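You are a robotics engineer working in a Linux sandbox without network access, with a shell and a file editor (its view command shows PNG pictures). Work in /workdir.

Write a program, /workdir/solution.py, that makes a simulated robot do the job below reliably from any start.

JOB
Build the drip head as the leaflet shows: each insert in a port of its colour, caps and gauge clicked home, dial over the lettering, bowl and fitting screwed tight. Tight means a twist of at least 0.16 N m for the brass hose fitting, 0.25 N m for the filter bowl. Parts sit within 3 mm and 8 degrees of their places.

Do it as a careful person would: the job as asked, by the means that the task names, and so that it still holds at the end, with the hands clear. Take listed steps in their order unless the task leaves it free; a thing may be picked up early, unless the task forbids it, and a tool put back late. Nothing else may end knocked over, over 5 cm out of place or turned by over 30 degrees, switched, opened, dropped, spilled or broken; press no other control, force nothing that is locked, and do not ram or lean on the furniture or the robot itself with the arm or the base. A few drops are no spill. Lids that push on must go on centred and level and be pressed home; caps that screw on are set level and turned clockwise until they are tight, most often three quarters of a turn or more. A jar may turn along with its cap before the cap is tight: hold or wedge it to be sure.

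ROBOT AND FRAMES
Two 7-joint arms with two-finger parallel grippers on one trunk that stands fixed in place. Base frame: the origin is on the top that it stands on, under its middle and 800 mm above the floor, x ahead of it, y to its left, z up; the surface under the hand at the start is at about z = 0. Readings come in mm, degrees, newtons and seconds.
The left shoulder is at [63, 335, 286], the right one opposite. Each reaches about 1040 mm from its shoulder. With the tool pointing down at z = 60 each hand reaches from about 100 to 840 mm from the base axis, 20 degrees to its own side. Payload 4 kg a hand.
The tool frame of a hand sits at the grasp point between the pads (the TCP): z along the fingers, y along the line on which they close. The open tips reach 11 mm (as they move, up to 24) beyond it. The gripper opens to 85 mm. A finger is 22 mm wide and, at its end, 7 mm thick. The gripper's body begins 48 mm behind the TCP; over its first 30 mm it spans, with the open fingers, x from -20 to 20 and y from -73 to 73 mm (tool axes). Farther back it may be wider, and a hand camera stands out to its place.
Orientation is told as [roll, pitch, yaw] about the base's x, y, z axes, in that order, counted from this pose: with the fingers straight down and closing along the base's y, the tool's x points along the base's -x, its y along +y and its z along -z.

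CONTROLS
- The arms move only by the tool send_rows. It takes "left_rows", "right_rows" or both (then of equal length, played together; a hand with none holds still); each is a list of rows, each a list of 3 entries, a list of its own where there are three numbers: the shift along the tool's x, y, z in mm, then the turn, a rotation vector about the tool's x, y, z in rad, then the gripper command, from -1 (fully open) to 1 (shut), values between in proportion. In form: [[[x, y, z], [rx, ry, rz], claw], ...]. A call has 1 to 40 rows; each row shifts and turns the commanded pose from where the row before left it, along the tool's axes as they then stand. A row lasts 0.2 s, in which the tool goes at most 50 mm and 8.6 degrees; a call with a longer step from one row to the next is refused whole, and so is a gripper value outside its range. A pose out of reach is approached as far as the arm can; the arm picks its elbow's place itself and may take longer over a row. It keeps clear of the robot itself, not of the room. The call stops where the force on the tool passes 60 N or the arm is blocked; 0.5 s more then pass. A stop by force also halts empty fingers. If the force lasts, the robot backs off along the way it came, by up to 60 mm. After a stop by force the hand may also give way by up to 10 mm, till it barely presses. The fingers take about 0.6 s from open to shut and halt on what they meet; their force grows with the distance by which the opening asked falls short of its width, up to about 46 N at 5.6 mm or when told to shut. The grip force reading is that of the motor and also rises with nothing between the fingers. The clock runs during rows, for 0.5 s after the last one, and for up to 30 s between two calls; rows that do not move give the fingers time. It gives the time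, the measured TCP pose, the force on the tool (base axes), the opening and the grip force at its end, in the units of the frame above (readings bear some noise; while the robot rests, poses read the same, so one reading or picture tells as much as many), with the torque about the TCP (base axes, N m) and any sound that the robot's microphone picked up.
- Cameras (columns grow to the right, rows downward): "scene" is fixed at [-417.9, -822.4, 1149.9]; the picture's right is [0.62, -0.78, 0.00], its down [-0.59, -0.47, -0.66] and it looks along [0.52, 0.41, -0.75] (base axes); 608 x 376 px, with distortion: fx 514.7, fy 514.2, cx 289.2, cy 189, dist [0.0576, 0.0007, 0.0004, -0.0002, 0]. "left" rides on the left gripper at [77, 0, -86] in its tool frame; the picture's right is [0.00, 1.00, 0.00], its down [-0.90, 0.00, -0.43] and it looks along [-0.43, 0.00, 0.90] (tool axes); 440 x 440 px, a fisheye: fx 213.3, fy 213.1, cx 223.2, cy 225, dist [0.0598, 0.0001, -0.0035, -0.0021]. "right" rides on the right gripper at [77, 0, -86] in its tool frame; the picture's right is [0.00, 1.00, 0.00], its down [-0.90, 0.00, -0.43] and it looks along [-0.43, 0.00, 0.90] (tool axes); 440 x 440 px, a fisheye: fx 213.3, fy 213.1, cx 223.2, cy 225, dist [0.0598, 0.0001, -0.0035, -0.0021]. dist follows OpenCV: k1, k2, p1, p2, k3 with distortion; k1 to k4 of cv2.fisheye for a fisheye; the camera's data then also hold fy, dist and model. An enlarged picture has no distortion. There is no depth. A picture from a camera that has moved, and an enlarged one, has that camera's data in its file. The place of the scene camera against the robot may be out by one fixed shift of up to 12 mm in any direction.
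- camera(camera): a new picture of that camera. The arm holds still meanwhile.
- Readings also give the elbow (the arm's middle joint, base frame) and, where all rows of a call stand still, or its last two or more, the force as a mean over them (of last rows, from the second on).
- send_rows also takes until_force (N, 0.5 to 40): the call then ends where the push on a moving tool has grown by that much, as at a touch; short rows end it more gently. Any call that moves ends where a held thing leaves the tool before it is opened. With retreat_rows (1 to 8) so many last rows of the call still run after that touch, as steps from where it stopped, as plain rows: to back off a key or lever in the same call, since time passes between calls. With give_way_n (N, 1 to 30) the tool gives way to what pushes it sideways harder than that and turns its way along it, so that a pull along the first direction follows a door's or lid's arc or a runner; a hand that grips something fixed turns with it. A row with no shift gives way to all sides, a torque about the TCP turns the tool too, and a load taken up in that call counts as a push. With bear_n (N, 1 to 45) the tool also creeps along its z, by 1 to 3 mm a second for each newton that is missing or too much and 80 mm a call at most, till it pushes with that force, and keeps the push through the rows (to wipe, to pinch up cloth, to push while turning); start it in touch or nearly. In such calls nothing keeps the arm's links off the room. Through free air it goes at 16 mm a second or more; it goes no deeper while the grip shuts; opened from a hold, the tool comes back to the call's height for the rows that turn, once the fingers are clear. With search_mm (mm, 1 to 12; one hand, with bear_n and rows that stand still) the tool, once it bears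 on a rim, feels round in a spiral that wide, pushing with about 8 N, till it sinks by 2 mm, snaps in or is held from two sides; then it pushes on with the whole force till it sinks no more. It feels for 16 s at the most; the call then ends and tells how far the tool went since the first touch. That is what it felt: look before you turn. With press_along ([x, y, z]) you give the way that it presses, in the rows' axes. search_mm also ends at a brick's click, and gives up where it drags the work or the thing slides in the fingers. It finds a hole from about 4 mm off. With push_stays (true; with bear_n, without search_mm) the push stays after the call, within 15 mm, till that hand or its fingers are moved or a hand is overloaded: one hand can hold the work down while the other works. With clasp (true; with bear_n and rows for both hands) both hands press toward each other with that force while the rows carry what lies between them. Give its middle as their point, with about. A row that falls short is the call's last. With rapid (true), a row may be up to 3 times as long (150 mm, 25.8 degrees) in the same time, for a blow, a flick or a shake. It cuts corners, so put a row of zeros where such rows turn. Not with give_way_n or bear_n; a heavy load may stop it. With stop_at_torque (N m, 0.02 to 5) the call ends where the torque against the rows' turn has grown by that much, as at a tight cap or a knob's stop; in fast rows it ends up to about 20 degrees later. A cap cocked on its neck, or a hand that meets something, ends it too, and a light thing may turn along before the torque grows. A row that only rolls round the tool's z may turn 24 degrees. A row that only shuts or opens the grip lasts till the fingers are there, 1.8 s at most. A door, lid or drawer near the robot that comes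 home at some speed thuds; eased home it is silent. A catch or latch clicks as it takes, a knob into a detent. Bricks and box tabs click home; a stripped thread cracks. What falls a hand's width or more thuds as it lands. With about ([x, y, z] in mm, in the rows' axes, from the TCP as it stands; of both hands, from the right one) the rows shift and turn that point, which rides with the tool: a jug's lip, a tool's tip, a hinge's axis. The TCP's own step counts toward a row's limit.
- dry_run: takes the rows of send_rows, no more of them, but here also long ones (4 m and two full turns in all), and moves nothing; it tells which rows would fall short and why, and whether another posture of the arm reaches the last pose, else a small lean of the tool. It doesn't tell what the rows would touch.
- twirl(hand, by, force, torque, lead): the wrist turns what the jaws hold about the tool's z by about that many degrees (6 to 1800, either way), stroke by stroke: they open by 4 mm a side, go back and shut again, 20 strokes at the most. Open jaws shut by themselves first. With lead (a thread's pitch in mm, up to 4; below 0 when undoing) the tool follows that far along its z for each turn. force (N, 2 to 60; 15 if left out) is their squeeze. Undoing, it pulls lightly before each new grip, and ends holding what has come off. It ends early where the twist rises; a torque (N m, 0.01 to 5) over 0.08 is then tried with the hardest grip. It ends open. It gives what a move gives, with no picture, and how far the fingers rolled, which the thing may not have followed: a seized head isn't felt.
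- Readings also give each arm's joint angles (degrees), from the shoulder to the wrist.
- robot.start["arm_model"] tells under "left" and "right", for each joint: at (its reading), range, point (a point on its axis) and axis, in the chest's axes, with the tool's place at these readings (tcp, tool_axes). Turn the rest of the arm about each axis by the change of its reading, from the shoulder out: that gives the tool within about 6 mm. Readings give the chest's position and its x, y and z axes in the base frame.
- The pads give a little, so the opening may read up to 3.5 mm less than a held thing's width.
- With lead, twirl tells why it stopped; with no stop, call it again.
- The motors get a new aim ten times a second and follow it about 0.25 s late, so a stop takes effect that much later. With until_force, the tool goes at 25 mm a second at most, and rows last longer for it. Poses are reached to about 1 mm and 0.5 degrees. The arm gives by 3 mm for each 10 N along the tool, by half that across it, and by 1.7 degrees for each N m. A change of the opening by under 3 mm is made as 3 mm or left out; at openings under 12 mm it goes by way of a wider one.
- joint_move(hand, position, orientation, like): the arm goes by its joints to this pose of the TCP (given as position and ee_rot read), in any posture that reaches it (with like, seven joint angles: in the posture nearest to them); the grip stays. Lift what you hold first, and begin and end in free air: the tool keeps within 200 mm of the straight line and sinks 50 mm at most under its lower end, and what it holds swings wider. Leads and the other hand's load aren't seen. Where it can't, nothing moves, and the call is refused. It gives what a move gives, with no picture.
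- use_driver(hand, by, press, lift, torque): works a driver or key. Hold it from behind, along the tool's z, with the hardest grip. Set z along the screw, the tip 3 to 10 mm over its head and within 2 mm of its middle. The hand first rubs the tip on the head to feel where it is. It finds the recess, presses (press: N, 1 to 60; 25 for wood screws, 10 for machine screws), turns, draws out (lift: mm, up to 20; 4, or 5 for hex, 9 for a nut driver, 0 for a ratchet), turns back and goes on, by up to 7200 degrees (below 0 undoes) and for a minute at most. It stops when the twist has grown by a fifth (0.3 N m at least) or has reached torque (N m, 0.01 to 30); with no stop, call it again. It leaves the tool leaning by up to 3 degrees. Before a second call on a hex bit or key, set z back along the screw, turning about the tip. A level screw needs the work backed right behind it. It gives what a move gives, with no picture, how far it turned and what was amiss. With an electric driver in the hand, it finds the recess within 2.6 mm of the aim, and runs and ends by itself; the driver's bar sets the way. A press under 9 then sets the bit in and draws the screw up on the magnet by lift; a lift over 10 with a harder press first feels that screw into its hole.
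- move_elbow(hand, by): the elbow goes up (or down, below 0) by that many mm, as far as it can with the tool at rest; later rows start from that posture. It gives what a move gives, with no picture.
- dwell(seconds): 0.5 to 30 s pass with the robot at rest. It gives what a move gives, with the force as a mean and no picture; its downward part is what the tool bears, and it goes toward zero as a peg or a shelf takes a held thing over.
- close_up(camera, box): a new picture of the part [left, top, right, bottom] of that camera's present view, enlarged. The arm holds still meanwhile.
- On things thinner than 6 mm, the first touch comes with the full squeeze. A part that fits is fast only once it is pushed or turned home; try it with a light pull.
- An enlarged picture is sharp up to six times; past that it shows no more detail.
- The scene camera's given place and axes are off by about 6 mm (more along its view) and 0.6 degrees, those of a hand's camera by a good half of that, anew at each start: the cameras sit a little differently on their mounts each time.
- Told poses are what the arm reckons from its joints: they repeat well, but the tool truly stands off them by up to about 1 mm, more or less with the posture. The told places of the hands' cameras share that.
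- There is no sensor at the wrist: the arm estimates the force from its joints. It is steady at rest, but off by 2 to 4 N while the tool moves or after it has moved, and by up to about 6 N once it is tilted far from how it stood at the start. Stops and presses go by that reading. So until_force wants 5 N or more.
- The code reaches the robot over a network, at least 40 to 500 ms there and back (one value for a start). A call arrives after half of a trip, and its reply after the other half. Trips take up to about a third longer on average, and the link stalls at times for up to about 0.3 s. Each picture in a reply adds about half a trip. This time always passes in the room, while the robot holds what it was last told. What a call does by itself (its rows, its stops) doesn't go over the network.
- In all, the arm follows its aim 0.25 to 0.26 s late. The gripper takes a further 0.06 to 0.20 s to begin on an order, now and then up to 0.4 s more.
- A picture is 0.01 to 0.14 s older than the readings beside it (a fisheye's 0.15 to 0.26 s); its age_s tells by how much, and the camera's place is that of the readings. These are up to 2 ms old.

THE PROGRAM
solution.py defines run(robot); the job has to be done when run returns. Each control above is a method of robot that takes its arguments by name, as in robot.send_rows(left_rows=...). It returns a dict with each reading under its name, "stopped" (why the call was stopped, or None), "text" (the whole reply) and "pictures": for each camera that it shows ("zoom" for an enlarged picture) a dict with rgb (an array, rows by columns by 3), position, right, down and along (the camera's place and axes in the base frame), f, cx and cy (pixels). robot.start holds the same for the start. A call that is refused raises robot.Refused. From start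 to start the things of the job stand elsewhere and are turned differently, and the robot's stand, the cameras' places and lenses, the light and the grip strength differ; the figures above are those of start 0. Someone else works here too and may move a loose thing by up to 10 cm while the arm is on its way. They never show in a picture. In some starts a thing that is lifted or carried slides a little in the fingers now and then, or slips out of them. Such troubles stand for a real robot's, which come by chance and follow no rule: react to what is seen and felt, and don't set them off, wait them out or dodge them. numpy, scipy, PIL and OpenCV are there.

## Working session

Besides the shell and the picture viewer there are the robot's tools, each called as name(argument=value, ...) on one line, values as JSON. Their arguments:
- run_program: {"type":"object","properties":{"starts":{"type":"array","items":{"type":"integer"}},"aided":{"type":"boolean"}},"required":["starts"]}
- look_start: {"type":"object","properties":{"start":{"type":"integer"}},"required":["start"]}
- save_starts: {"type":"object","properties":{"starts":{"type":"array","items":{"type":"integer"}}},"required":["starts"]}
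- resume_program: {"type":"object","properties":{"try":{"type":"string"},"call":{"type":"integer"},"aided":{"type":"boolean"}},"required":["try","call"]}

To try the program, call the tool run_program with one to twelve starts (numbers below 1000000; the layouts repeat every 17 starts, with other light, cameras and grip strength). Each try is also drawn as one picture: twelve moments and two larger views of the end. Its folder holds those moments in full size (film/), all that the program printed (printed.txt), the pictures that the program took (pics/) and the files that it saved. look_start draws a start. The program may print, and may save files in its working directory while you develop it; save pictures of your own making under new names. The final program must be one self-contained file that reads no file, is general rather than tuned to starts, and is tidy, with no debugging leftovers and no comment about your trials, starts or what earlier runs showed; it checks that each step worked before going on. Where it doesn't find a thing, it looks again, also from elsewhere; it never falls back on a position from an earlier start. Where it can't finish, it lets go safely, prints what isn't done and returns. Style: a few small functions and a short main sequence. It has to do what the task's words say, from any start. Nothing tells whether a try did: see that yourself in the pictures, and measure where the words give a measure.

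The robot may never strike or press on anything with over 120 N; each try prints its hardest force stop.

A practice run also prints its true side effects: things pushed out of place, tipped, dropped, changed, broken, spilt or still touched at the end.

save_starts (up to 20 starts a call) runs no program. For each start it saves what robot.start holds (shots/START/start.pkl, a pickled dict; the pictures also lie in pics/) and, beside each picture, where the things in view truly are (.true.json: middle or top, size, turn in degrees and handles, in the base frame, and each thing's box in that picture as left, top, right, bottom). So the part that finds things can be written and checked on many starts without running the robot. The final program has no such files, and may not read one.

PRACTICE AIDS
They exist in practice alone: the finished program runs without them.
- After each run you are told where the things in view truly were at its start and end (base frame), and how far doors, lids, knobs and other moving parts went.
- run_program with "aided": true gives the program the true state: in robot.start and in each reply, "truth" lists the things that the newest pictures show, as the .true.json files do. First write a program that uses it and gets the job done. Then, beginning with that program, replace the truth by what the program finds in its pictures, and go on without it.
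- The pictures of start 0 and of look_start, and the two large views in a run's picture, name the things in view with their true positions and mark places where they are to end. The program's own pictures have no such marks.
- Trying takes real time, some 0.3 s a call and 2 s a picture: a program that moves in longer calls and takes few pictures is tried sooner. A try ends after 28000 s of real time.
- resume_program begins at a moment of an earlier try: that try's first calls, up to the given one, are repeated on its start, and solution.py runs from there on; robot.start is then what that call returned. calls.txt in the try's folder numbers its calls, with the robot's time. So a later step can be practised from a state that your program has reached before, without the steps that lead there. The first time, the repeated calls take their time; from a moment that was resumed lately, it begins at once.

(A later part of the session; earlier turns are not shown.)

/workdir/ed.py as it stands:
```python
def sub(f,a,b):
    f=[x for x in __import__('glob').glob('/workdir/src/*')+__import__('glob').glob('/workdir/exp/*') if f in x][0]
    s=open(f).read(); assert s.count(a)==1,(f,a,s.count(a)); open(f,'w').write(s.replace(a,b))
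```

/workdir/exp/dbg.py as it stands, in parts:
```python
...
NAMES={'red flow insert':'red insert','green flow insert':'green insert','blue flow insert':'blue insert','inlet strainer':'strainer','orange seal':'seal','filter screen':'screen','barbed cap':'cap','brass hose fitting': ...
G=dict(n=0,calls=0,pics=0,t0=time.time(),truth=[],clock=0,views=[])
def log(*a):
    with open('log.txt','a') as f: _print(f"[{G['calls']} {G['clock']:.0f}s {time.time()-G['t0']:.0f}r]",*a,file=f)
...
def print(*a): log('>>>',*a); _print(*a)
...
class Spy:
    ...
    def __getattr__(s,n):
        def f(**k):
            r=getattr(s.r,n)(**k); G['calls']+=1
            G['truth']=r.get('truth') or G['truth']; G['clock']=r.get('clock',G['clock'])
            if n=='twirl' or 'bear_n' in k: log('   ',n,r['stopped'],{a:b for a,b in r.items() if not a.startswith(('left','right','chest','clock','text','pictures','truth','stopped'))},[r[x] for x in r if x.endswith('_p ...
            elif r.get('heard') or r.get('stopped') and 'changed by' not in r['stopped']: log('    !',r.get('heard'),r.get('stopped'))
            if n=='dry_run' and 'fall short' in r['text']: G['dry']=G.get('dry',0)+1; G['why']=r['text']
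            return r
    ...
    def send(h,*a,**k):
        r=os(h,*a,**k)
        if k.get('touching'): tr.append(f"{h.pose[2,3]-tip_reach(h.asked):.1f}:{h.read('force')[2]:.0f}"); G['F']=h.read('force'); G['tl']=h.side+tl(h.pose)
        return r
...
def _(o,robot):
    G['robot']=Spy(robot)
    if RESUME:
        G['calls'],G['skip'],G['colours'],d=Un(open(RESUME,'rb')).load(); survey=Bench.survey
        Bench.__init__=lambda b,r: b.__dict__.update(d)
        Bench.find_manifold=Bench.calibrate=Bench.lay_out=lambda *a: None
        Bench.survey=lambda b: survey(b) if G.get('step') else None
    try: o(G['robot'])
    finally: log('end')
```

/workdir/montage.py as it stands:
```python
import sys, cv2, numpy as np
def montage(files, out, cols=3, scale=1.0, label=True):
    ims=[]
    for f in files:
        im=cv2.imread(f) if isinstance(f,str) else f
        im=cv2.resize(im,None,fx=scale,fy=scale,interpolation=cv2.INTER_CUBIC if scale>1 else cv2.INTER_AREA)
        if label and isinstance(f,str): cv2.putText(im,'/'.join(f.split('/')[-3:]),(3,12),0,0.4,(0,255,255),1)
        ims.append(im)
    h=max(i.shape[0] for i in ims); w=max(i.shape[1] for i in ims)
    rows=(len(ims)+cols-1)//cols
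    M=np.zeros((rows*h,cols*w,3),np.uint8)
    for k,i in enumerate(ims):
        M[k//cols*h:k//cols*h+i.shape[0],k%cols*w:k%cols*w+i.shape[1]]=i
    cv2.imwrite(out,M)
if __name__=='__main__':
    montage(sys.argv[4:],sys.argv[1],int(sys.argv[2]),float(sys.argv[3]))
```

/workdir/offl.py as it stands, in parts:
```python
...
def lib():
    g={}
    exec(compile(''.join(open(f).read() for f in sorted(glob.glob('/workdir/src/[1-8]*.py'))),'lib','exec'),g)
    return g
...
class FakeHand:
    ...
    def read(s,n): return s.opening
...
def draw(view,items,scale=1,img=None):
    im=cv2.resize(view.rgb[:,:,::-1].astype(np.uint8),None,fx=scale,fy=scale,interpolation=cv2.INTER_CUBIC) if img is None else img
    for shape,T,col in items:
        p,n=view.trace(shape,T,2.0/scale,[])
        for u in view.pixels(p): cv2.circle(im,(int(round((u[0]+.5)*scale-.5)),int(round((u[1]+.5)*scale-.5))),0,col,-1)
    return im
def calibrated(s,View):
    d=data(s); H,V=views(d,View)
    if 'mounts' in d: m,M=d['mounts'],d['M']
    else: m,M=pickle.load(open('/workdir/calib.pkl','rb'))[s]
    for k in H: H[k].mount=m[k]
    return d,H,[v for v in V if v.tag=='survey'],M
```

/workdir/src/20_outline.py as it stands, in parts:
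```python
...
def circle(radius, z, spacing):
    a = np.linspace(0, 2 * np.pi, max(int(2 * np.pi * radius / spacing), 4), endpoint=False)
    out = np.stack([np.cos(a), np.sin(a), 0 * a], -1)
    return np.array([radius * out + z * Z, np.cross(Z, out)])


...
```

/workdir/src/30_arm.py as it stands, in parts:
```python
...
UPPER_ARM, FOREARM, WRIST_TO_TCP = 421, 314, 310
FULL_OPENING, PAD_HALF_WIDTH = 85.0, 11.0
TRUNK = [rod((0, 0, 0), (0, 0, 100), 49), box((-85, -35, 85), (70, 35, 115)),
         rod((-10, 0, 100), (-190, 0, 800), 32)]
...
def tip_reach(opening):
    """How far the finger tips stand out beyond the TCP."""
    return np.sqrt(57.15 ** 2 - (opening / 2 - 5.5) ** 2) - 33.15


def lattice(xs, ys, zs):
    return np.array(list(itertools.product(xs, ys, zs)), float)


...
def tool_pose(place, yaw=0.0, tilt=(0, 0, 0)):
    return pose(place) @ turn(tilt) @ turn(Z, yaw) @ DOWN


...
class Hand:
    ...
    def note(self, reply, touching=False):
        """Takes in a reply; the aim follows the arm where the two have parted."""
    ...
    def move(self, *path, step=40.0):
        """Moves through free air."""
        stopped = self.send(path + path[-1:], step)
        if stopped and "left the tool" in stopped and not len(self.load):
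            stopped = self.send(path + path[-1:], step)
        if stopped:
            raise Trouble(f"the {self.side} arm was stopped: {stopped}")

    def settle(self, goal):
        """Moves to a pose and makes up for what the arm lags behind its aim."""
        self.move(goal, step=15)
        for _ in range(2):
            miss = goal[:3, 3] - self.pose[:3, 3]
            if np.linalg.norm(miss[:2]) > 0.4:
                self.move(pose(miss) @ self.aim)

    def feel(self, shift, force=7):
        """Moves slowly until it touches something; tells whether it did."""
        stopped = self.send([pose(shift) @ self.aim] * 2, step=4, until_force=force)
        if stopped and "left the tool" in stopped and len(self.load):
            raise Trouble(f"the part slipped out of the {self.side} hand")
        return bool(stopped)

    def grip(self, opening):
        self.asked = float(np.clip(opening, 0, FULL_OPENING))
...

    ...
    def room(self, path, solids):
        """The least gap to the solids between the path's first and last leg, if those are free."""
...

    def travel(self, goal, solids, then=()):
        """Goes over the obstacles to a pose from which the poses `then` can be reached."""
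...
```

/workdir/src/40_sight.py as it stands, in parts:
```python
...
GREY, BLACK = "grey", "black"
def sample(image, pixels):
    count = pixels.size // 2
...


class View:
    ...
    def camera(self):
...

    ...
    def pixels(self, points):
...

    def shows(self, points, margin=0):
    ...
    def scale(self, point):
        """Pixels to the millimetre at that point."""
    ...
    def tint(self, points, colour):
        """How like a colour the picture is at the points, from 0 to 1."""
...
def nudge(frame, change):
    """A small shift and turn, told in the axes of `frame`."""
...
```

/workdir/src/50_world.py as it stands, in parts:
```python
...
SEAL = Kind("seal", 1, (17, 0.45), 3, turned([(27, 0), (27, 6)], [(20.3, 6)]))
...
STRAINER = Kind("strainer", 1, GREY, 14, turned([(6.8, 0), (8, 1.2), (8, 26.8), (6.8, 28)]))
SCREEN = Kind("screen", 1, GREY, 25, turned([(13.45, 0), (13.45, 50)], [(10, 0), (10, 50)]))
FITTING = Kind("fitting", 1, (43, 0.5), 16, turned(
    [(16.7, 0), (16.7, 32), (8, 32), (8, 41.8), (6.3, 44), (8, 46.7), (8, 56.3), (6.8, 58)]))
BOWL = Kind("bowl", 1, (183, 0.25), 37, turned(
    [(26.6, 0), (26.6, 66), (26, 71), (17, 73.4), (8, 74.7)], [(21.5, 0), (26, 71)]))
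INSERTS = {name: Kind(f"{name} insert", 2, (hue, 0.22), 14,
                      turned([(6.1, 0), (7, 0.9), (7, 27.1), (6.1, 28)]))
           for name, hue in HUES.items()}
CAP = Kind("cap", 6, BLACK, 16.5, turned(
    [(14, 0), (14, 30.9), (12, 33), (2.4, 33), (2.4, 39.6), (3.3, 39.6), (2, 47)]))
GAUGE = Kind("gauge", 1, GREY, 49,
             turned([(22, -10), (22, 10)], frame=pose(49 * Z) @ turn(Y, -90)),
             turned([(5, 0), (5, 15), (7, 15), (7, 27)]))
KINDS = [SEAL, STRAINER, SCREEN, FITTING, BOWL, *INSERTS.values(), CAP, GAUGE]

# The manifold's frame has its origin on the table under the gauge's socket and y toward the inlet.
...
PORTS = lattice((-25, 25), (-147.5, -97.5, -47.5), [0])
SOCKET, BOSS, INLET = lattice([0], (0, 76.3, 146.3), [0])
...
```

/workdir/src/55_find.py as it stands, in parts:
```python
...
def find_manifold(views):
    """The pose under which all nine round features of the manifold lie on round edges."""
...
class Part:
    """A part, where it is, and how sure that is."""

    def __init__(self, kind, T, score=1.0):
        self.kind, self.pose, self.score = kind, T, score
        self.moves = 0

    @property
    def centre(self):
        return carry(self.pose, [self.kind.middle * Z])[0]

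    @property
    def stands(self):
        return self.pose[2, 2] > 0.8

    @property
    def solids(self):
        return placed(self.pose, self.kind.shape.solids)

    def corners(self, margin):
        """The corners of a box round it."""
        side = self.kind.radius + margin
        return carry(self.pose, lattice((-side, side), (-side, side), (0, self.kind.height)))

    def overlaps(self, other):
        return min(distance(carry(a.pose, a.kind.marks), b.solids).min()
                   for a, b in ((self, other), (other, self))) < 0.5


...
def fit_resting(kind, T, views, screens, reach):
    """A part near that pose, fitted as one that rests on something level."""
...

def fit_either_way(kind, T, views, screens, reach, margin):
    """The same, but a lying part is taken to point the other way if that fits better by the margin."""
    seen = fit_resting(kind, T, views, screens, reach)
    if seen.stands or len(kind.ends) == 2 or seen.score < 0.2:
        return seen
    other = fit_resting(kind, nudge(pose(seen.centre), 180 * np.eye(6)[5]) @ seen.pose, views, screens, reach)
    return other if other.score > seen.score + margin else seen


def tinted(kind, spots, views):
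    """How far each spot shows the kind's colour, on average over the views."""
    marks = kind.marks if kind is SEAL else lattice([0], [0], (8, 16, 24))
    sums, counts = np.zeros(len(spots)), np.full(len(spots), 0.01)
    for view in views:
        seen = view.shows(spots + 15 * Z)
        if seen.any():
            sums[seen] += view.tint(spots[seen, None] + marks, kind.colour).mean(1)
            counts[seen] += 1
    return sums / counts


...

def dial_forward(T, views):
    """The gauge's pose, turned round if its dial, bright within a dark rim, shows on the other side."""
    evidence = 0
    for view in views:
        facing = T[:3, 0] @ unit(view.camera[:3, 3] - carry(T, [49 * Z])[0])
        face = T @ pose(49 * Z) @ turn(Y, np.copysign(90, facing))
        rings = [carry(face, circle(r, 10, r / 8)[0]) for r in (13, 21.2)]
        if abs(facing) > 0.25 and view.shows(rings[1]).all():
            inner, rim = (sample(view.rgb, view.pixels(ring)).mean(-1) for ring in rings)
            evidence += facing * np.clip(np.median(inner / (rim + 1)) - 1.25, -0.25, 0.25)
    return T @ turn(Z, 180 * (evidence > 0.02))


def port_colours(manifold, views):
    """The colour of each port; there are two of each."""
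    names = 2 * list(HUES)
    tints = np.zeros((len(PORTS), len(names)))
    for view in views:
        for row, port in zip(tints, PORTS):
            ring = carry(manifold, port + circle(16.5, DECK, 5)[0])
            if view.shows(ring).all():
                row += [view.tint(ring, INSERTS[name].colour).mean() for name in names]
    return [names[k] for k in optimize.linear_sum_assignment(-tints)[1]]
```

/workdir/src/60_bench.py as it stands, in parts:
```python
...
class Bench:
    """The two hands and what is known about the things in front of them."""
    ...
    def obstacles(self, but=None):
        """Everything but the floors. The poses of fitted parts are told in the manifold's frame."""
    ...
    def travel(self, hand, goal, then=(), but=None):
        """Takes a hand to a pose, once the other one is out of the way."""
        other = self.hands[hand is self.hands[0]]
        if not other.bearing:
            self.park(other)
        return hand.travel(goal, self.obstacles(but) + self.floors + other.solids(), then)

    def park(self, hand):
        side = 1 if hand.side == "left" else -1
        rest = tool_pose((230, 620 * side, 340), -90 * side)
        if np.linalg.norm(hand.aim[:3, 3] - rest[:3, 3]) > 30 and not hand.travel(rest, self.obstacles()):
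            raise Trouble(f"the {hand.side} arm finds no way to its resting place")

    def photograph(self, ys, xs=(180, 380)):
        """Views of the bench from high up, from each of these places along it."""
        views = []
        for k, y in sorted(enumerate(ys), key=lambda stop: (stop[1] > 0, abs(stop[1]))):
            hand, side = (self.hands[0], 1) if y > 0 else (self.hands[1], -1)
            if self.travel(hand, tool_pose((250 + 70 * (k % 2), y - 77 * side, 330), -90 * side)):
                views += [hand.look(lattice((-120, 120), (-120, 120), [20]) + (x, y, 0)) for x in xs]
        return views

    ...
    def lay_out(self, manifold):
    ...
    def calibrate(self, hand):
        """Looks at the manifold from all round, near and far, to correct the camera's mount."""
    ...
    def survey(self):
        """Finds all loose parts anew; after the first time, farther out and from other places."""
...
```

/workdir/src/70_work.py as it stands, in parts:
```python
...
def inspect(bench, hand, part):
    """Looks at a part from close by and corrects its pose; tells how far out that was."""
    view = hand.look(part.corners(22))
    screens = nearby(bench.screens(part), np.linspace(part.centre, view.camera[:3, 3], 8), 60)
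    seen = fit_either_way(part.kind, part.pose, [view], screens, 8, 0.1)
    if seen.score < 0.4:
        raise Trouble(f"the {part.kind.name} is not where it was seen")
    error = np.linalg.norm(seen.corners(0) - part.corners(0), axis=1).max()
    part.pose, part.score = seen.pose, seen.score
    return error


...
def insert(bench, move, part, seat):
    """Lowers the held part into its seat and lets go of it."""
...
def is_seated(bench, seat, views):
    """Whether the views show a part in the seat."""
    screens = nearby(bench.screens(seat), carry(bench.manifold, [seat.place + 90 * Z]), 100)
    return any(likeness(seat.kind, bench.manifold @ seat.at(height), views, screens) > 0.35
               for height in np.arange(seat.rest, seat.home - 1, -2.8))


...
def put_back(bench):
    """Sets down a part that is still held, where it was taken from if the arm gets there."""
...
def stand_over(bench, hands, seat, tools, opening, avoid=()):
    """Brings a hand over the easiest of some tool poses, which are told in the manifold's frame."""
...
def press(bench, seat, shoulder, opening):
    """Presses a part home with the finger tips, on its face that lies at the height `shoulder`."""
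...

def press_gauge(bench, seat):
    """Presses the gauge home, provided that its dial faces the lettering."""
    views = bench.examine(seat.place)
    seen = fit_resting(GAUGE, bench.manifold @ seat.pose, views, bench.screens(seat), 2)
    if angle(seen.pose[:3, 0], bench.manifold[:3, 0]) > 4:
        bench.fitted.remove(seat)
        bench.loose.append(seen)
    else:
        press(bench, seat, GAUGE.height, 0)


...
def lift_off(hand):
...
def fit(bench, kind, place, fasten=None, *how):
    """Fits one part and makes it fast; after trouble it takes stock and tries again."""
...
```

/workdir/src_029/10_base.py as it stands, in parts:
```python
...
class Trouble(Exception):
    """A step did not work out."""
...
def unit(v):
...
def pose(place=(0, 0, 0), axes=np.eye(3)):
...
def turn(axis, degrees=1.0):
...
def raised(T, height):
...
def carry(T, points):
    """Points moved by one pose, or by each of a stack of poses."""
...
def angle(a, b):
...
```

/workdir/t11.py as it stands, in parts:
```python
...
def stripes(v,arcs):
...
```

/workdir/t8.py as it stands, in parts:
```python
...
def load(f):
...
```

```bash
cd /workdir && python3 - <<'EOF'
from ed import sub
sub('50_',"[(26.6, 0), (26.6, 66), (26, 71), (17, 73.4), (8, 74.7)]","[(26.6, 0), (26.6, 66), (26, 71), (19, 74.3), (10, 76.5), (2, 77.2)]")
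sub('40_','''    def trace(self, shape''','''    def stripes(self, arcs):
        """How finely striped the picture is along some arcs that run side by side."""
        tone = sample(self.tone, self.pixels(arcs)).mean((0, 2))
        return np.abs(tone - ndimage.median_filter(tone, 9)).mean()

    def trace(self, shape''')
EOF
cat > t12.py <<'EOF'
from offl import *
globals().update(lib())
np.set_printoptions(suppress=True, precision=2, linewidth=200)
K={k.name:k for k in KINDS}; ims=[]
for s in range(11):
    d,H,V,M=calibrated(s,View)
    F=[Part(K[n],T,sc) for n,T,sc in pickle.load(open(f'found{s}.pkl','rb'))]
    for p in F:
      near=[v for v in V if v.shows(p.centre)]
      if p.kind in (GAUGE,FITTING) and not p.stands:
        tries=np.array([nudge(pose(p.centre),a*np.eye(6)[5])@p.pose for a in range(0,360,20)])
        marks=lattice([0],(-2,2),(4,10,16,22) if p.kind is GAUGE else (38,44,50,55))
        t=np.mean([v.tint(carry(tries,marks),FITTING.colour).mean(1) for v in near],0)
        print(s,p.kind.name,f'{p.score:.2f}',len(near),(t*100).round().astype(int))
        if p.kind is GAUGE:
          for v in near[:2]:
            u=v.pixels(p.centre).astype(int); im=np.pad(draw(v,[(p.kind.shape,p.pose,(0,0,255))]),((110,110),(110,110),(0,0)))[u[1]:u[1]+220,u[0]:u[0]+220]; ims.append(im)
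while len(ims)%4: ims.append(0*ims[0])
cv2.imwrite('v/a.png',np.vstack([np.hstack(ims[i:i+4]) for i in range(0,len(ims),4)]))
EOF
python3 t12.py
```

```text
0 fitting 0.62 2 [83 25 15  0  0  0  3  4  0  0  0  0  0  0  0  0 19 18]
1 fitting 0.64 2 [83 16  0  0  0  0  0  7  0  0  7 13  0  0  0  0  3 14]
1 gauge 0.75 4 [85 35 28  0  0  0  0  0  0  0  0  0  0  0  0  0  0  5]
2 fitting 0.52 2 [61 23 13  1  0  0  0  2  0  0  0  3  2  4 29 46 31 58]
2 gauge 0.57 2 [98  5  0  0  0  0  0  0  0  0  0  0  0  0  0  0  0 17]
3 fitting 0.66 2 [88 13  0  0  0  1 19 50 50 43 10  7  0  0  0  0  0 12]
3 gauge 0.53 2 [69 38  0  0  0  0  0  0  0  0  0  0  0  0  0  0  0  1]
4 fitting 0.55 2 [83 26 10  1  0  0  1 13  1  0  7 24 33 50 50 49 43 50]
4 gauge 0.48 4 [ 0  0  0  0  0  0  0  0 68 43  0  4  4 10 11 10  5  2]
5 fitting 0.68 2 [78 43 16  5  0  0 10 12  3  0  0  3  0  0  0  3 10 26]
5 gauge 0.54 2 [100  12   0   0   0   0   0   0   0   0   0   0   0   0   0   0   0  47]
6 fitting 0.59 2 [73 22 11  0  0  0  0 21  8  8 12 11  0  0  0  0 13 24]
6 gauge 0.63 4 [93 13  0  1  0  0  0  0  0  0  0  0  0  0  0  0  3 46]
7 fitting 0.59 1 [100  20   4   3   0   0   4  25   0   0   0   2   0   0   0   0   2  14]
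8 fitting 0.65 1 [100  12   7   0   0   0   0   2   0   0   0   1   0   0   0   0  21  23]
8 gauge 0.69 2 [96  9  0  0  0  0  0  0  0  0  0  0  0  0  0  0  0  6]
9 fitting 0.65 2 [79 16  1  0  0  0  0  8  0  0  0 13  0  0  0  0  2 14]
9 gauge 0.66 2 [100  12   0   0   0   0   0   0   0   0   0   0   0   0   0   0   0   6]
10 fitting 0.63 3 [87 30 16  4  0  0  4  9  1  0  0  2  5  0  0  2 16 24]
```

```bash
cd /workdir && python3 - <<'EOF'
from ed import sub
s=open('src/55_find.py').read()
a=s.index('def fit_either_way'); b=s.index('def tinted')
s=s[:a]+'''def sense(kind, T, view):
    """How well the bowl's ribs or a brass stem bear out the way in which a lying part points."""
    if kind is BOWL:
        eye = carry(np.linalg.inv(T), [view.camera[:3, 3]])[0]
        a = np.arctan2(eye[1], eye[0]) + np.linspace(-1, 1, 110)
        arcs = kind.radius * np.stack([np.cos(a), np.sin(a), 0 * a], -1) + np.arange(8)[:, None, None] * Z
        ribs, smooth = (view.stripes(carry(T, arcs + z * Z)) for z in (54, 12))
        return 0.2 * (ribs - smooth) / (ribs + smooth + 0.01)
    stem = lattice([0], (-2, 2), np.arange(4, 23, 6) + 34 * (kind is FITTING))
    return 0.25 * view.tint(carry(T, stem), FITTING.colour).mean() * (kind is not CAP)


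def fit_either_way(kind, T, views, screens, reach, margin):
    """A resting part; if it lies, it is taken to point another way where that fits better by the margin."""
    def support(T):
        return np.mean([sense(kind, T, view) for view in views])

    seen = fit_resting(kind, T, views, screens, reach)
    if seen.stands or len(kind.ends) == 2 or seen.score < 0.2:
        return seen
    turns = range(20, 341, 10) if kind is GAUGE else [180]
    tries = [nudge(pose(seen.centre), a * np.eye(6)[5]) @ seen.pose for a in turns]
    other = fit_resting(kind, max(tries, key=support), views, screens, reach)
    return other if other.score + support(other.pose) > seen.score + support(seen.pose) + margin else seen


'''+s[b:]
a=s.index('def dial_forward'); b=s.index('def port_colours')
s=s[:a]+'''def dial_forward(T, views):
    """The gauge's pose, turned round if the ticks of its dial show on the other side."""
    evidence = 0
    for view in views:
        facing = T[:3, 0] @ unit(view.camera[:3, 3] - carry(T, [49 * Z])[0])
        face = T @ pose(49 * Z) @ turn(Y, np.copysign(90, facing))
        rings = carry(face, [circle(r, 10, r / 30)[0] for r in (14, 15, 16, 17)])
        if abs(facing) > 0.2 and view.shows(rings).all():
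            evidence += facing * np.clip(np.log(view.stripes(rings) / 0.062 + 0.01), -1, 1)
    return T @ turn(Z, 180 * (evidence > 0.03))


'''+s[b:]
open('src/55_find.py','w').write(s)
EOF
cat > t13.py <<'EOF'
from offl import *
globals().update(lib())
np.set_printoptions(suppress=True, precision=2, linewidth=200)
K={k.name:k for k in KINDS}; ims=[]
def ticks(T,v):
    f=T[:3,0]@unit(v.camera[:3,3]-carry(T,[49*Z])[0]); face=T@pose(49*Z)@turn(Y,np.copysign(90,f))
    arcs=carry(face,np.array([circle(r,10,r/30)[0] for r in (14,15,16,17)]))
    if not v.shows(arcs).all() or abs(f)<.2: return None
    return f'{f:.2f}:{100*v.stripes(arcs):.1f}@{v.scale(face[:3,3]):.1f}'
for s in range(11):
    d,H,V,M=calibrated(s,View)
    F=[Part(K[n],T,sc) for n,T,sc in pickle.load(open(f'found{s}.pkl','rb'))]
    for p in F:
      near=[v for v in V if v.shows(p.centre)]
      if p.kind in (GAUGE,FITTING,BOWL,CAP) and not p.stands or p.kind is GAUGE:
        out=[]
        for a in (0,180):
          T=nudge(pose(p.centre),a*np.eye(6)[5])@p.pose
          for vs in [near]+[[v] for v in near[:2]]:
            q=fit_either_way(p.kind,T,vs,[],5,0.06 if len(vs)==1 else 0); out.append(int(angle(q.pose[:3,2 if not p.stands else 0],p.pose[:3,2 if not p.stands else 0])))
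        if p.kind is not CAP or max(out)>20: print(s,p.kind.name,p.stands,out)
        if p.kind is GAUGE:
          q=fit_either_way(p.kind,p.pose,near,[],5,0); print('    x',q.pose[:3,0],[t for t in [ticks(q.pose,v) for v in V] if t])
          for v in near[:1]:
            u=v.pixels(p.centre).astype(int); im=np.pad(draw(v,[(p.kind.shape,q.pose,(0,0,255))]),((110,110),(110,110),(0,0)))[u[1]:u[1]+220,u[0]:u[0]+220]; ims.append(im)
while len(ims)%4: ims.append(0*ims[0])
cv2.imwrite('v/a.png',np.vstack([np.hstack(ims[i:i+4]) for i in range(0,len(ims),4)]))
EOF
python3 t13.py
```

```text
0 fitting False [0, 0, 0, 0, 0, 0]
0 cap False [0, 0, 3, 2, 179, 3]
0 gauge True [179, 179, 179, 179]
    x [1.   0.01 0.  ] ['-0.23:14.1@1.5']
1 fitting False [0, 0, 0, 0, 0, 0]
1 gauge False [1, 3, 0, 1, 32, 1]
    x [0.   0.04 1.  ] ['0.95:3.0@1.6', '1.00:2.5@1.3']
1 cap False [0, 1, 1, 0, 179, 179]
1 cap False [0, 2, 3, 0, 2, 179]
2 bowl False [0, 4, 1, 1, 0, 2]
2 fitting False [0, 0, 0, 0, 0, 0]
2 cap False [0, 1, 4, 0, 170, 172]
2 gauge False [0, 0, 0, 0, 0, 0]
    x [ 0.01 -0.    1.  ] ['0.97:2.5@1.5', '0.98:2.1@1.3']
3 fitting False [0, 1, 0, 0, 176, 0]
3 cap False [179, 0, 0, 179, 0, 179]
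3 cap False [0, 1, 1, 0, 176, 1]
3 gauge False [8, 11, 8, 7, 11, 8]
    x [0.   0.01 1.  ] ['0.95:1.4@1.3', '0.96:3.1@1.3']
4 fitting False [0, 0, 0, 0, 0, 0]
4 cap False [0, 0, 0, 0, 0, 179]
4 cap False [179, 179, 179, 179]
4 cap False [0, 1, 0, 0, 179, 0]
4 gauge False [168, 169, 169, 168, 170, 169]
    x [-0.01 -0.01  1.  ] ['0.97:1.7@1.6', '0.99:2.7@1.3']
5 fitting False [1, 2, 1, 1, 2, 1]
5 gauge False [6, 6, 6, 6, 6, 6]
    x [ 0. -0.  1.] ['1.00:4.3@1.4', '1.00:5.1@1.4']
5 cap False [177, 0, 178, 178, 178, 178]
6 bowl False [177, 177, 176, 177, 177, 176]
6 fitting False [0, 0, 0, 0, 0, 0]
6 cap False [0, 1, 0, 1, 178, 178]
6 cap False [0, 0, 0, 0, 179, 0]
6 gauge False [1, 3, 0, 0, 26, 0]
    x [-0.   -0.06  1.  ] ['0.96:0.7@1.6', '0.99:0.7@1.3', '0.99:0.8@1.3']
7 bowl False [1, 0, 0, 2, 1, 1]
7 fitting False [0, 0, 0, 0]
7 gauge True [0, 10, 11, 179, 169, 169]
    x [-1.  0.  0.] []
8 fitting False [0, 0, 0, 0]
8 gauge False [0, 0, 0, 0, 0, 0]
    x [-0.01 -0.    1.  ] ['1.00:0.6@1.4', '1.00:0.7@1.4']
8 cap False [178, 4, 178, 178, 177, 178]
9 bowl False [2, 177, 0, 0, 177, 0]
9 fitting False [0, 0, 0, 0, 0, 0]
9 gauge False [0, 2, 0, 0, 2, 0]
    x [ 0.01 -0.01  1.  ] ['0.98:1.9@1.6', '0.97:0.6@1.3']
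10 bowl False [0, 0, 1, 0, 1, 1]
10 fitting False [0, 0, 0, 0, 0, 0]
10 gauge True [0, 3, 0, 0, 178, 179]
    x [1. 0. 0.] ['-0.30:7.5@1.4']
```

```bash
cd /workdir && cat > t14.py <<'EOF'
from offl import *
globals().update(lib())
np.set_printoptions(suppress=True, precision=2, linewidth=200)
K={k.name:k for k in KINDS}; ims=[]
for s in range(11):
    d,H,V,M=calibrated(s,View)
    F=[Part(K[n],T,sc) for n,T,sc in pickle.load(open(f'found{s}.pkl','rb'))]
    out=[]
    for p in F:
      near=[v for v in V if v.shows(p.centre)]
      if p.kind in (CAP,BOWL) and not p.stands:
        a=fit_resting(p.kind,p.pose,near,[],5); b=fit_resting(p.kind,nudge(pose(a.centre),180*np.eye(6)[5])@a.pose,near,[],5)
        f=(lambda q,v: v.tint(carry(q.pose,lattice([0],[0],(38,40,42,44))),BLACK).mean()) if p.kind is CAP else (lambda q,v: sense(BOWL,q.pose,v))
        out.append(f"{p.kind.name[0]} {100*(a.score-b.score):.0f} "+','.join(f"{100*(f(a,v)-f(b,v)):.0f}" for v in near))
    print(s,' | '.join(out))
EOF
python3 t14.py
```

```text
0 c 19 100,81 | c 18 88,91 | c 7 92 | c 16 0,0 | c 7 65,99
1 c 14 99,48 | c 10 2,0,37,32 | c 16 0 | c 12 51 | c 8 99,71 | c 7 20
2 b -7 27,15 | c 17 18,39 | c 20 77,93 | c 15 88,100 | c 17 58,100 | c 15 96,53 | c 7 0,0,22,21
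3 c 19 65,19 | c 19 3,2,2,3 | c -8 -43,0,-39,0 | c 6 67,100 | c 21 0
4 c 21 69,69,-34,1 | c 14 78,89 | c 16 95,87 | c 14 72,57 | c -8 -81 | c 4 0,35
5 c 19 27,6 | c 20 100,41 | c 11 94,43 | c 15 2,0 | c -5 0,-44
6 b -8 -31,-32 | c 14 45,22 | c 21 0,0 | c 14 8,0 | c 13 31,30,0,0 | c 7 5,39
7 b -0 25,22,5,4 | c 14 24,21 | c 11 84,59,0 | c 12 97,100 | c 17 90,92 | c 12 54,89
8 c 19 0,0 | c 20 2 | c 20 100,28 | c -8 0,-0 | c 14 61,44 | c 20 11
9 b 14 -22,5,5,14,17 | c 17 26,42,45 | c 16 60,60 | c 20 84,100,74 | c 18 100,69 | c 12 32,0 | c 11 49,48,36,31
10 b 2 25,29 | c 19 97,93,42 | c 17 43,75,90 | c 17 14,36,0 | c 5 65,63,41,57,0,5 | c 9 97,78,0
```

View /workdir/v/a.png

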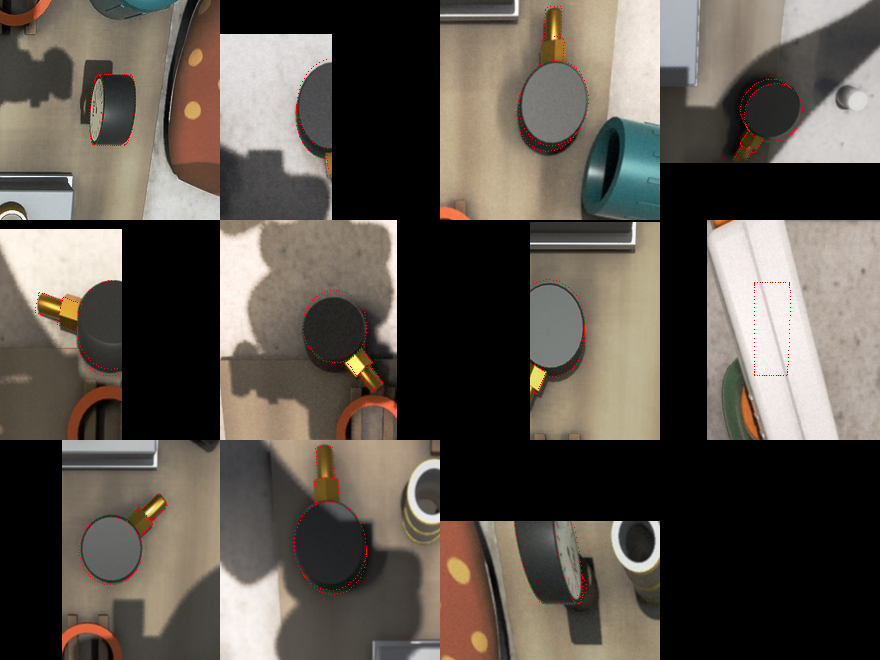

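```bash
cd /workdir && python3 - <<'EOF'
from ed import sub
s=open('src/55_find.py').read()
a=s.index('def sense'); b=s.index('def fit_either_way')
s=s[:a]+'''def sense(kind, T, view):
    """How well a stem's colour or the bowl's ribs bear out the way in which a lying part points."""
    if kind in STEMS:
        low, high, colour = STEMS[kind]
        return 0.2 * view.tint(carry(T, lattice([0], [0], np.linspace(low, high, 6))), colour).mean()
    eye = carry(np.linalg.inv(T), [view.camera[:3, 3]])[0]
    a = np.arctan2(eye[1], eye[0]) + np.linspace(-1, 1, 110)
    arcs = kind.radius * np.stack([np.cos(a), np.sin(a), 0 * a], -1) + np.arange(8)[:, None, None] * Z
    bands = np.array([carry(T, arcs + z * Z) for z in (54, 12)])
    ribs, smooth = map(view.stripes, bands)
    return 0.2 * (ribs - smooth) / (ribs + smooth + 0.01) * view.shows(bands).all()


'''+s[b:]
open('src/55_find.py','w').write(s)
sub('50_','''KINDS = [SEAL, STRAINER, SCREEN, FITTING, BOWL, *INSERTS.values(), CAP, GAUGE]
''','''STEMS = {FITTING: (38, 56, FITTING.colour), GAUGE: (4, 22, FITTING.colour), CAP: (38, 44, BLACK)}
''')
sub('dbg.py',"G=dict(n=0","KINDS = [SEAL, STRAINER, SCREEN, FITTING, BOWL, *INSERTS.values(), CAP, GAUGE]\nG=dict(n=0")
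sub('30_','''    def solids(self):
        """The arm as''','''    @property
    def twisted(self):
        """Whether the arm has drifted into a posture that leaves its joints little room."""
        return (abs(self.read("joint angles")[[0, 2, 4]]) > (135, 95, 125)).any()

    def unwind(self, place, yaw):
        """Goes by the joints to a pose in free air, in the arm's easy posture."""
        reply = self.robot.joint_move(hand=self.side, position=place, orientation=[0, 0, yaw], like=EASY_POSTURE)
        self.note(reply)
        self.aim = self.pose

    def solids(self):
        """The arm as''')
sub('30_','''FULL_OPENING, PAD_HALF_WIDTH = 85.0, 11.0
''','''EASY_POSTURE = [-60, 13, 0, 85, 0, 82, -30]
FULL_OPENING = 85.0
''')
sub('60_','''        if not other.bearing:
            self.park(other)
        return hand.travel(goal, self.obstacles(but) + self.floors + other.solids(), then)

    def park(self, hand):
        side = 1 if hand.side == "left" else -1
        rest = tool_pose((230, 620 * side, 340), -90 * side)
        if np.linalg.norm(hand.aim[:3, 3] - rest[:3, 3]) > 30 and not hand.travel(rest, self.obstacles()):
            raise Trouble(f"the {hand.side} arm finds no way to its resting place")
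''','''        if not other.bearing:
            self.park(other)
        if hand.twisted and not len(hand.load):
            self.park(hand)
        return hand.travel(goal, self.obstacles(but) + self.floors + other.solids(), then)

    def park(self, hand):
        """Takes an empty hand up and aside, and leaves its arm in an easy posture."""
        side = 1 if hand.side == "left" else -1
        place, yaw = [260, 676 * side, 370], -90 * side
        there = np.linalg.norm(hand.aim[:3, 3] - place) < 30 or hand.travel(tool_pose(place, yaw), self.obstacles())
        if not there:
            hand.send([raised(hand.aim, 370 - hand.aim[2, 3])])
            if hand.pose[2, 3] < 300:
                raise Trouble(f"the {hand.side} arm finds no way to its resting place")
        if hand.twisted or not there:
            hand.unwind(place, yaw)
''')
sub('70_','''    """Whether the views show a part in the seat."""
''','''    """Whether the views show a part in the seat; the seal may lie askew, but has to ring the boss."""
    if seat.kind is SEAL:
        rays = [[turn(Z, a)[:3, 0] * r + z * Z for r in range(18, 31, 2) for z in (56, 68)] for a in range(0, 360, 30)]
        tints = [view.tint(carry(bench.manifold, seat.place + rays), SEAL.colour) for view in views]
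        return np.sum(np.max(tints, axis=(0, 2)) > 0.6) > 9
''')
sub('70_','''def press_gauge(bench''','''def press_seal(bench, seat):
    """Centres the seal on its boss with a pinch from each of two sides, then presses it home."""
    for first in (0, 90):
        tools = [tool_pose(seat.place + (57 + tip_reach(55)) * Z, first + yaw) for yaw in (45, 225)]
        hand, tool = stand_over(bench, bench.hands, seat, tools, 78)
        hand.settle(raised(tool, 30))
        hand.feel(-30 * Z)
        hand.grip(55)
        hand.grip(70)
        hand.move(raised(tool, 45))
    press(bench, seat, 6, 42)


def press_gauge(bench''')
sub('70_','screens, 8, 0.1)','screens, 8, 0.08)')
open('src/80_main.py','w').write('''

def assemble(bench):
    bench.find_manifold()
    bench.lay_out([bench.calibrate(hand) for hand in bench.hands[::-1]][0])
    colours = port_colours(bench.manifold, bench.survey())
    fit(bench, SEAL, BOSS, press_seal)
    fit(bench, STRAINER, INLET)
    fit(bench, FITTING, INLET, screw, 14, 0.26)
    fit(bench, SCREEN, BOSS)
    fit(bench, BOWL, BOSS, screw, 40, 0.38)
    for port, colour in zip(PORTS, colours):
        fit(bench, INSERTS[colour], port)
    for port in PORTS:
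        fit(bench, CAP, port, press, 33, 13)
    fit(bench, GAUGE, SOCKET, press_gauge)


def withdraw(bench):
    put_back(bench)
    lift_off(bench.hands[1])
    for hand in bench.hands:
        bench.park(hand)


def run(robot):
    bench = Bench(robot)
    for stage in (assemble, withdraw):
        try:
            stage(bench)
        except (Trouble, robot.Refused) as trouble:
            print(f"Not done: {trouble}.")
''')
EOF
grep -n "PAD_HALF\|KINDS" src/*.py; cat >> offl.py <<'EOF'
_lib=lib
def lib():
    g=_lib(); g['KINDS']=[g[k] for k in 'SEAL STRAINER SCREEN FITTING BOWL CAP GAUGE'.split()]+list(g['INSERTS'].values()); return g
EOF
python3 - <<'EOF'
import sys; sys.path.insert(0,'/workdir')
from ed import sub
sub('dbg.py',"""    try: o(G['robot'])""","""    try: o(G['robot'])""")
sub('dbg.py',"""            if n=='twirl' or""","""            if n=='joint_move': log('    unwind',k['hand'],r['stopped'])
            if n=='twirl' or""")
EOF
./mk.sh -
```

```text
(no output)
```

run_program(starts=[0,1], aided=true)

```text
start 0: the program ran to its end; ended at 3170 s after 1454 calls; force stops 0; side effects: none; picture: runs/033_start0/film.png
truly, at the start (base frame, mm): red flow insert middle [249.0, -427.0, 27.0], turned -33.0 degrees; green flow insert middle [190.0, -524.0, 14.0], turned -43.0 degrees; blue flow insert middle [400.0, -368.0, 27.0], turned 155.0 degrees; blue flow insert middle [288.0, -469.0, 27.0], turned -151.0 degrees; red flow insert middle [213.0, -480.0, 27.0], turned 80.0 degrees; green flow insert middle [379.0, -540.0, 7.0], turned -179.0 degrees; inlet strainer middle [244.0, 93.0, 27.0], turned -161.0 degrees; orange seal middle [298.0, 145.0, 24.0], turned -90.0 degrees; filter screen middle [203.0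, -18.0, 38.0], turned -13.0 degrees; barbed cap middle [108.0, -423.0, 14.0], turned 23.0 degrees; barbed cap middle [205.0, -243.0, 37.0], turned -90.0 degrees; barbed cap middle [256.0, -386.0, 27.0], turned -13.0 degrees; barbed cap middle [181.0, -563.0, 14.0], turned 58.0 degrees; barbed cap middle [165.0, -466.0, 15.0], turned -102.0 degrees; barbed cap middle [141.0, -515.0, 14.0], turned 8.0 degrees; brass hose fitting middle [167.0, 206.0, 17.0], turned -72.0 degrees
truly, at the end (base frame, mm): red flow insert middle [324.0, -208.0, 63.0], turned 12.0 degrees; green flow insert middle [324.0, -257.0, 63.0], turned 137.0 degrees; blue flow insert middle [324.0, -308.0, 63.0], turned -72.0 degrees; blue flow insert middle [273.0, -208.0, 63.0], turned -137.0 degrees; red flow insert middle [203.0, -453.0, 20.0], turned -45.0 degrees; green flow insert middle [274.0, -308.0, 63.0], turned 63.0 degrees; inlet strainer middle [299.0, -13.0, 63.0], turned -12.0 degrees; orange seal middle [298.0, -84.0, 52.0], turned -58.0 degrees; filter screen middle [299.0, -84.0, 92.0], turned 75.0 degrees; barbed cap middle [274.0, -308.0, 73.0], turned 60.0 degrees; barbed cap middle [274.0, -258.0, 73.0], turned 179.0 degrees; barbed cap middle [273.0, -208.0, 73.0], turned 105.0 degrees; barbed cap middle [324.0, -308.0, 73.0], turned 97.0 degrees; barbed cap middle [165.0, -468.0, 15.0], turned -99.0 degrees; barbed cap middle [158.0, -122.0, 14.0], turned 180.0 degrees; brass hose fitting middle [298.0, -14.0, 78.0], turned 27.0 degrees
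Trying again: the seal has not gone home.
Trying again: the seal has not gone home.
Trying again: the seal has not gone home.
Trying again: the right arm was stopped: stopped in row 6 (right hand): the held thing left the tool; the commanded pose is now the measured one.
Trying again: the cap is not where it was seen.
Trying again: the right arm was stopped: stopped in row 6 (right hand): the held thing left the tool; the commanded pose is now the measured one.
Trying again: the cap does not keep its place.
Trying again: the cap does not keep its place.
Trying again: the cap is not where it was seen.
Trying again: the fingers did not close on the cap.
Trying again: it found no way there; nothing moved.
Trying again: it found no way there; nothing moved.
Trying again: it found no way there; nothing moved.
Trying again: the cap is not where it was seen.
Trying again: the fingers did not close on the cap.
Trying again: the fingers did not close on the cap.
Trying again: the fingers did not close on the cap.
Trying again: the cap does not keep its place.
Trying again: neither hand gets at the cap.
Trying again: the fingers did not close on the cap.
Trying again: the fingers did not close on the cap.
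Trying again: the fingers did not close on the cap.
Not done: the cap could not be fitted.

start 1: the program crashed; ended at 1283 s after 608 calls; force stops 0; side effects: none; picture: runs/033_start1/film.png
truly, at the start (base frame, mm): red flow insert middle [381.0, -336.0, 27.0], turned -70.0 degrees; green flow insert middle [169.0, -462.0, 14.0], turned 89.0 degrees; blue flow insert middle [384.0, -243.0, 27.0], turned -1.0 degrees; blue flow insert middle [339.0, -283.0, 27.0], turned 105.0 degrees; red flow insert middle [162.0, -356.0, 14.0], turned 18.0 degrees; green flow insert middle [393.0, -449.0, 14.0], turned 45.0 degrees; inlet strainer middle [194.0, 198.0, 27.0], turned 96.0 degrees; orange seal middle [298.0, 245.0, 24.0], turned -90.0 degrees; filter screen middle [240.0, 193.0, 38.0], turned 25.0 degrees; barbed cap middle [241.0, 264.0, 27.0], turned 17.0 degrees; barbed cap middle [129.0, 146.0, 14.0], turned 30.0 degrees; barbed cap middle [150.0, -414.0, 14.0], turned -37.0 degrees; barbed cap middle [210.0, -360.0, 27.0], turned 43.0 degrees; barbed cap middle [286.0, -323.0, 27.0], turned 86.0 degrees; barbed cap middle [341.0, -339.0, 27.0], turned 99.0 degrees; brass hose fitting middle [214.0, 332.0, 17.0], turned 10.0 degrees
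truly, at the end (base frame, mm): red flow insert middle [273.0, -162.0, 63.0], turned -15.0 degrees; green flow insert middle [323.0, -162.0, 63.0], turned -122.0 degrees; blue flow insert middle [273.0, -112.0, 63.0], turned -76.0 degrees; blue flow insert middle [324.0, -212.0, 63.0], turned -165.0 degrees; red flow insert middle [323.0, -112.0, 63.0], turned 65.0 degrees; green flow insert middle [273.0, -212.0, 63.0], turned 32.0 degrees; inlet strainer middle [297.0, 82.0, 63.0], turned 7.0 degrees; orange seal middle [297.0, 12.0, 52.0], turned 121.0 degrees; filter screen middle [297.0, 12.0, 92.0], turned -36.0 degrees; barbed cap middle [273.0, -162.0, 73.0], turned 59.0 degrees; barbed cap middle [273.0, -112.0, 73.0], turned 161.0 degrees; barbed cap middle [273.0, -212.0, 73.0], turned 122.0 degrees; barbed cap middle [323.0, -212.0, 73.0], turned -31.0 degrees; barbed cap middle [289.0, -323.0, 27.0], turned -3.0 degrees; barbed cap middle [359.0, -375.0, 37.0], turned -62.0 degrees; brass hose fitting middle [297.0, 82.0, 78.0], turned -41.0 degrees
Trying again: neither hand gets at the cap.
Traceback (most recent call last):
  File "solution.py", line 1617, in <lambda>
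    g=lambda *a,**k: f(orig,*a,**k)
                     ~^^^^^^^^^^^^^
  File "solution.py", line 1711, in _
    try: o(G['robot'])
         ~^^^^^^^^^^^^
  File "solution.py", line 1581, in run
    stage(bench)
    ~~~~~^^^^^^^
  File "solution.py", line 1566, in assemble
    fit(bench, CAP, port, press, 33, 13)
    ~~~^^^^^^^^^^^^^^^^^^^^^^^^^^^^^^^^^
  File "solution.py", line 1617, in <lambda>
    g=lambda *a,**k: f(orig,*a,**k)
                     ~^^^^^^^^^^^^^
  File "solution.py", line 1702, in _
    o(b,kind,place,*a); save(b); log('DONE',G['step'],kind.name)
    ~^^^^^^^^^^^^^^^^^
  File "solution.py", line 1539, in fit
    recover(bench, seat)
    ~~~~~~~^^^^^^^^^^^^^
  File "solution.py", line 1421, in recover
    views = bench.examine(seat.place)
  File "solution.py", line 994, in examine
    if self.refit(views, place):
       ~~~~~~~~~~^^^^^^^^^^^^^^
  File "solution.py", line 1617, in <lambda>
    g=lambda *a,**k: f(orig,*a,**k)
                     ~^^^^^^^^^^^^^
  File "solution.py", line 1664, in _
    try: r=o(b,views,place,*a,**k)
           ~^^^^^^^^^^^^^^^^^^^^^^
  File "solution.py", line 982, in refit
    starts = [self.manifold, shifted(shape, tries, views, patch(reach, step), screens, 0.6 * step)]
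                             ~~~~~~~^^^^^^^^^^^^^^^^^^^^^^^^^^^^^^^^^^^^^^^^^^^^^^^^^^^^^^^^^^^^^^
  File "solution.py", line 707, in shifted
    which, where = np.unravel_index(scores.argmax(), scores.shape)
    ^^^^^^^^^^^^
ValueError: not enough values to unpack (expected 2, got 1)
```

```bash
cd /workdir; grep -n "DONE\|>>>\|unwind" runs/033_start0/log.txt | cut -c1-90 | awk '{printf "%s; ", $0}' | cut -c1-3000; echo; sed -n '/SAVED 0/,/DONE 1 /p' runs/033_start0/log.txt | cut -c1-210 | grep -v "over seal\|refit True" | head -40
```

```text
36:[151 261s 356r] >>> Trying again: the seal has not gone home.; 49:[199 329s 451r] >>> Trying again: the seal has not gone home.; 62:[244 394s 533r] >>> Trying again: the seal has not gone home.; 75:[290 461s 630r] DONE 1 seal; 83:[307 489s 672r] DONE 2 strainer; 106:[365 674s 1135r] DONE 3 fitting; 114:[386 711s 1191r] DONE 4 screen; 132:[424 859s 1647r] DONE 5 bowl; 140:[446 905s 1703r] DONE 6 green insert; 145:[456 923s 1725r] >>> Trying again: the right arm was stopped: stopped in row 6 (right ; 148:[471 949s 1749r] DONE 7 red insert; 156:[490 983s 1790r] DONE 8 blue insert; 164:[511 1024s 1838r] DONE 9 blue insert; 172:[532 1064s 1885r] DONE 10 green insert; 173:[550 1077s 1903r]     unwind right None; 181:[570 1104s 1939r] DONE 11 red insert; 189:[593 1159s 2002r] >>> Trying again: the cap is not where it was seen.; 190:[597 1178s 2017r]     unwind left None; 205:[679 1290s 2173r] DONE 12 cap; 217:[709 1338s 2246r] DONE 13 cap; 222:[722 1368s 2276r] >>> Trying again: the right arm was stopped: stopped in row 6 (right; 239:[793 1518s 2437r] >>> Trying again: the cap does not keep its place.; 251:[839 1639s 2552r] >>> Trying again: the cap does not keep its place.; 271:[909 1795s 2739r] DONE 14 cap; 272:[912 1817s 2756r]     unwind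 left None; 275:[915 1823s 2762r] >>> Trying again: the cap is not where it was seen.; 282:[949 1907s 2847r] >>> Trying again: the fingers did not close on the cap.; 288:[990 2034s 2962r]     unwind left None; 303:[1025 2096s 3046r] DONE 15 cap; 304:[1028 2109s 3057r] >>> Trying again: it found no way there; nothing moved.; 305:[1028 2109s 3058r] >>> Trying again: it found no way there; nothing moved.; 306:[1028 2109s 3058r] >>> Trying again: it found no way there; nothing moved.; 307:[1029 2122s 3068r]     unwind left None; 313:[1063 2206s 3146r] >>> Trying again: the cap is not where it was seen.; 320:[1097 2288s 3226r] >>> Trying again: the fingers did not close on the cap.; 323:[1117 2335s 3271r]     unwind left None; 330:[1139 2386s 3325r] >>> Trying again: the fingers did not close on the cap.; 336:[1173 2461s 3402r] >>> Trying again: the fingers did not close on the cap.; 339:[1195 2517s 3450r]     unwind left None; 349:[1219 2585s 3520r] >>> Trying again: the cap does not keep its place.; 355:[1251 2662s 3593r] >>> Trying again: neither hand gets at the cap.; 358:[1282 2753s 3677r]     unwind right None; 362:[1291 2770s 3695r] >>> Trying again: the fingers did not close on the cap.; 365:[1313 2826s 3746r]     unwind left None; 370:[1332 2876s 3800r] >>> Trying again: the fingers did not close on the cap.; 373:[1352 2926s 3847r]     unwind left None; 387:[1402 3050s 3980r] >>> Trying again: the fingers did not close on the cap.; 396:[1449 3164s 4092r] >>> Not done: the cap could not be fitted.; 

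[101 156s 224r] SAVED 0
[104 197s 256r] seal [299.7 145.   24. ] seat left cost 1.8 (#0, dry 0) t0y0 > t0y45 w26 r19
[105 197s 257r]   inspect 0.86 moved 1.2 err [ 0.6 -0.5  0. ] tilt 0 #1
[109 204s 264r]   feel False went 45.9/45 side [-0.5  0.  -0. ] F [-0.8 -2.   1.9]
[120 218s 296r]   seated True 1 [] err [-0.4  1.4  4.6] tilt 15 #3
[125 226s 304r]   feel False went 29.4/30 side [ 0.4 -0.2  0. ] F [-0.5 -0.5  0.9]
[133 239s 316r]   feel False went 29.0/30 side [-0.6  0.4  0. ] F [ 0.4 -2.7  2.6]
[150 259s 351r]     ! None stopped in row 6 (left hand): the held thing left the tool; the commanded pose is now the measured one
[151 261s 356r]   press leftt8uy135 73.7:2 72.1:7 71.4:17 71.2:27 53.6:4 52.6:12 49.2:7 [-1.5  1.   6.6] err [  3.2   0.7 -13. ] tilt 18
[151 261s 356r] >>> Trying again: the seal has not gone home.
[163 281s 378r]   seated True 4 [] err [1.4 3.6 5.6] tilt 18 #8
[170 292s 388r]   feel False went 29.6/30 side [0.1 0.  0. ] F [ 0.5 -3.2  1. ]
[180 307s 405r]   feel False went 30.3/30 side [-0.1  0.2  0. ] F [ 0.8 -2.3  1.9]
[198 327s 450r]     ! None stopped in row 6 (left hand): the held thing left the tool; the commanded pose is now the measured one
[199 329s 451r]   press leftt8dy134 74.2:2 71.3:5 70.1:13 67.4:18 64.5:14 62.8:27 62.5:37 62.3:46 62.2:49 62.2:54 [-0.8  6.6 54. ] err [ 0.1  1.1 -9. ] tilt 17
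[199 329s 451r] >>> Trying again: the seal has not gone home.
[211 349s 473r]   seated True 4 [] err [0.5 0.3 9.6] tilt 17 #13
[216 358s 481r]   feel False went 29.0/30 side [-0.3  0.4  0. ] F [ 2.  -2.   1.6]
[226 373s 498r]   feel False went 30.3/30 side [-0.2 -0.2  0. ] F [ 0.4 -2.   2.7]
[243 392s 532r]     ! None stopped in row 5 (left hand): the held thing left the tool; the commanded pose is now the measured one
[244 394s 533r]   press leftt8dy134 73.4:1 68.5:0 63.9:2 63.7:11 63.5:20 62.9:30 62.8:37 62.8:46 62.8:52 [-5.8  5.3 51.8] err [-1.  1. -9.] tilt 17
[244 394s 533r] >>> Trying again: the seal has not gone home.
[256 414s 555r]   seated True 4 [] err [-0.7  0.3  9.6] tilt 17 #18
[261 423s 563r]   feel False went 29.3/30 side [ 0.2 -0.4  0. ] F [ 0.9 -2.2  1.4]
[269 436s 577r]   feel False went 29.3/30 side [ 0.1 -0.7  0. ] F [ 1.3 -1.1  2.1]
[289 459s 628r]     ! None stopped in row 6 (left hand): the held thing left the tool; the commanded pose is now the measured one
[290 461s 630r]   press leftt9uy134 73.3:2 69.5:2 68.3:9 67.7:20 67.6:28 67.3:38 67.2:46 66.0:50 55.0:36 54.9:45 54.9:51 54.8:55 [-4.9  7.3 55.3] err [ 2.2 -3.6 -0. ] tilt 0
[290 461s 630r] DONE 1 seal
```

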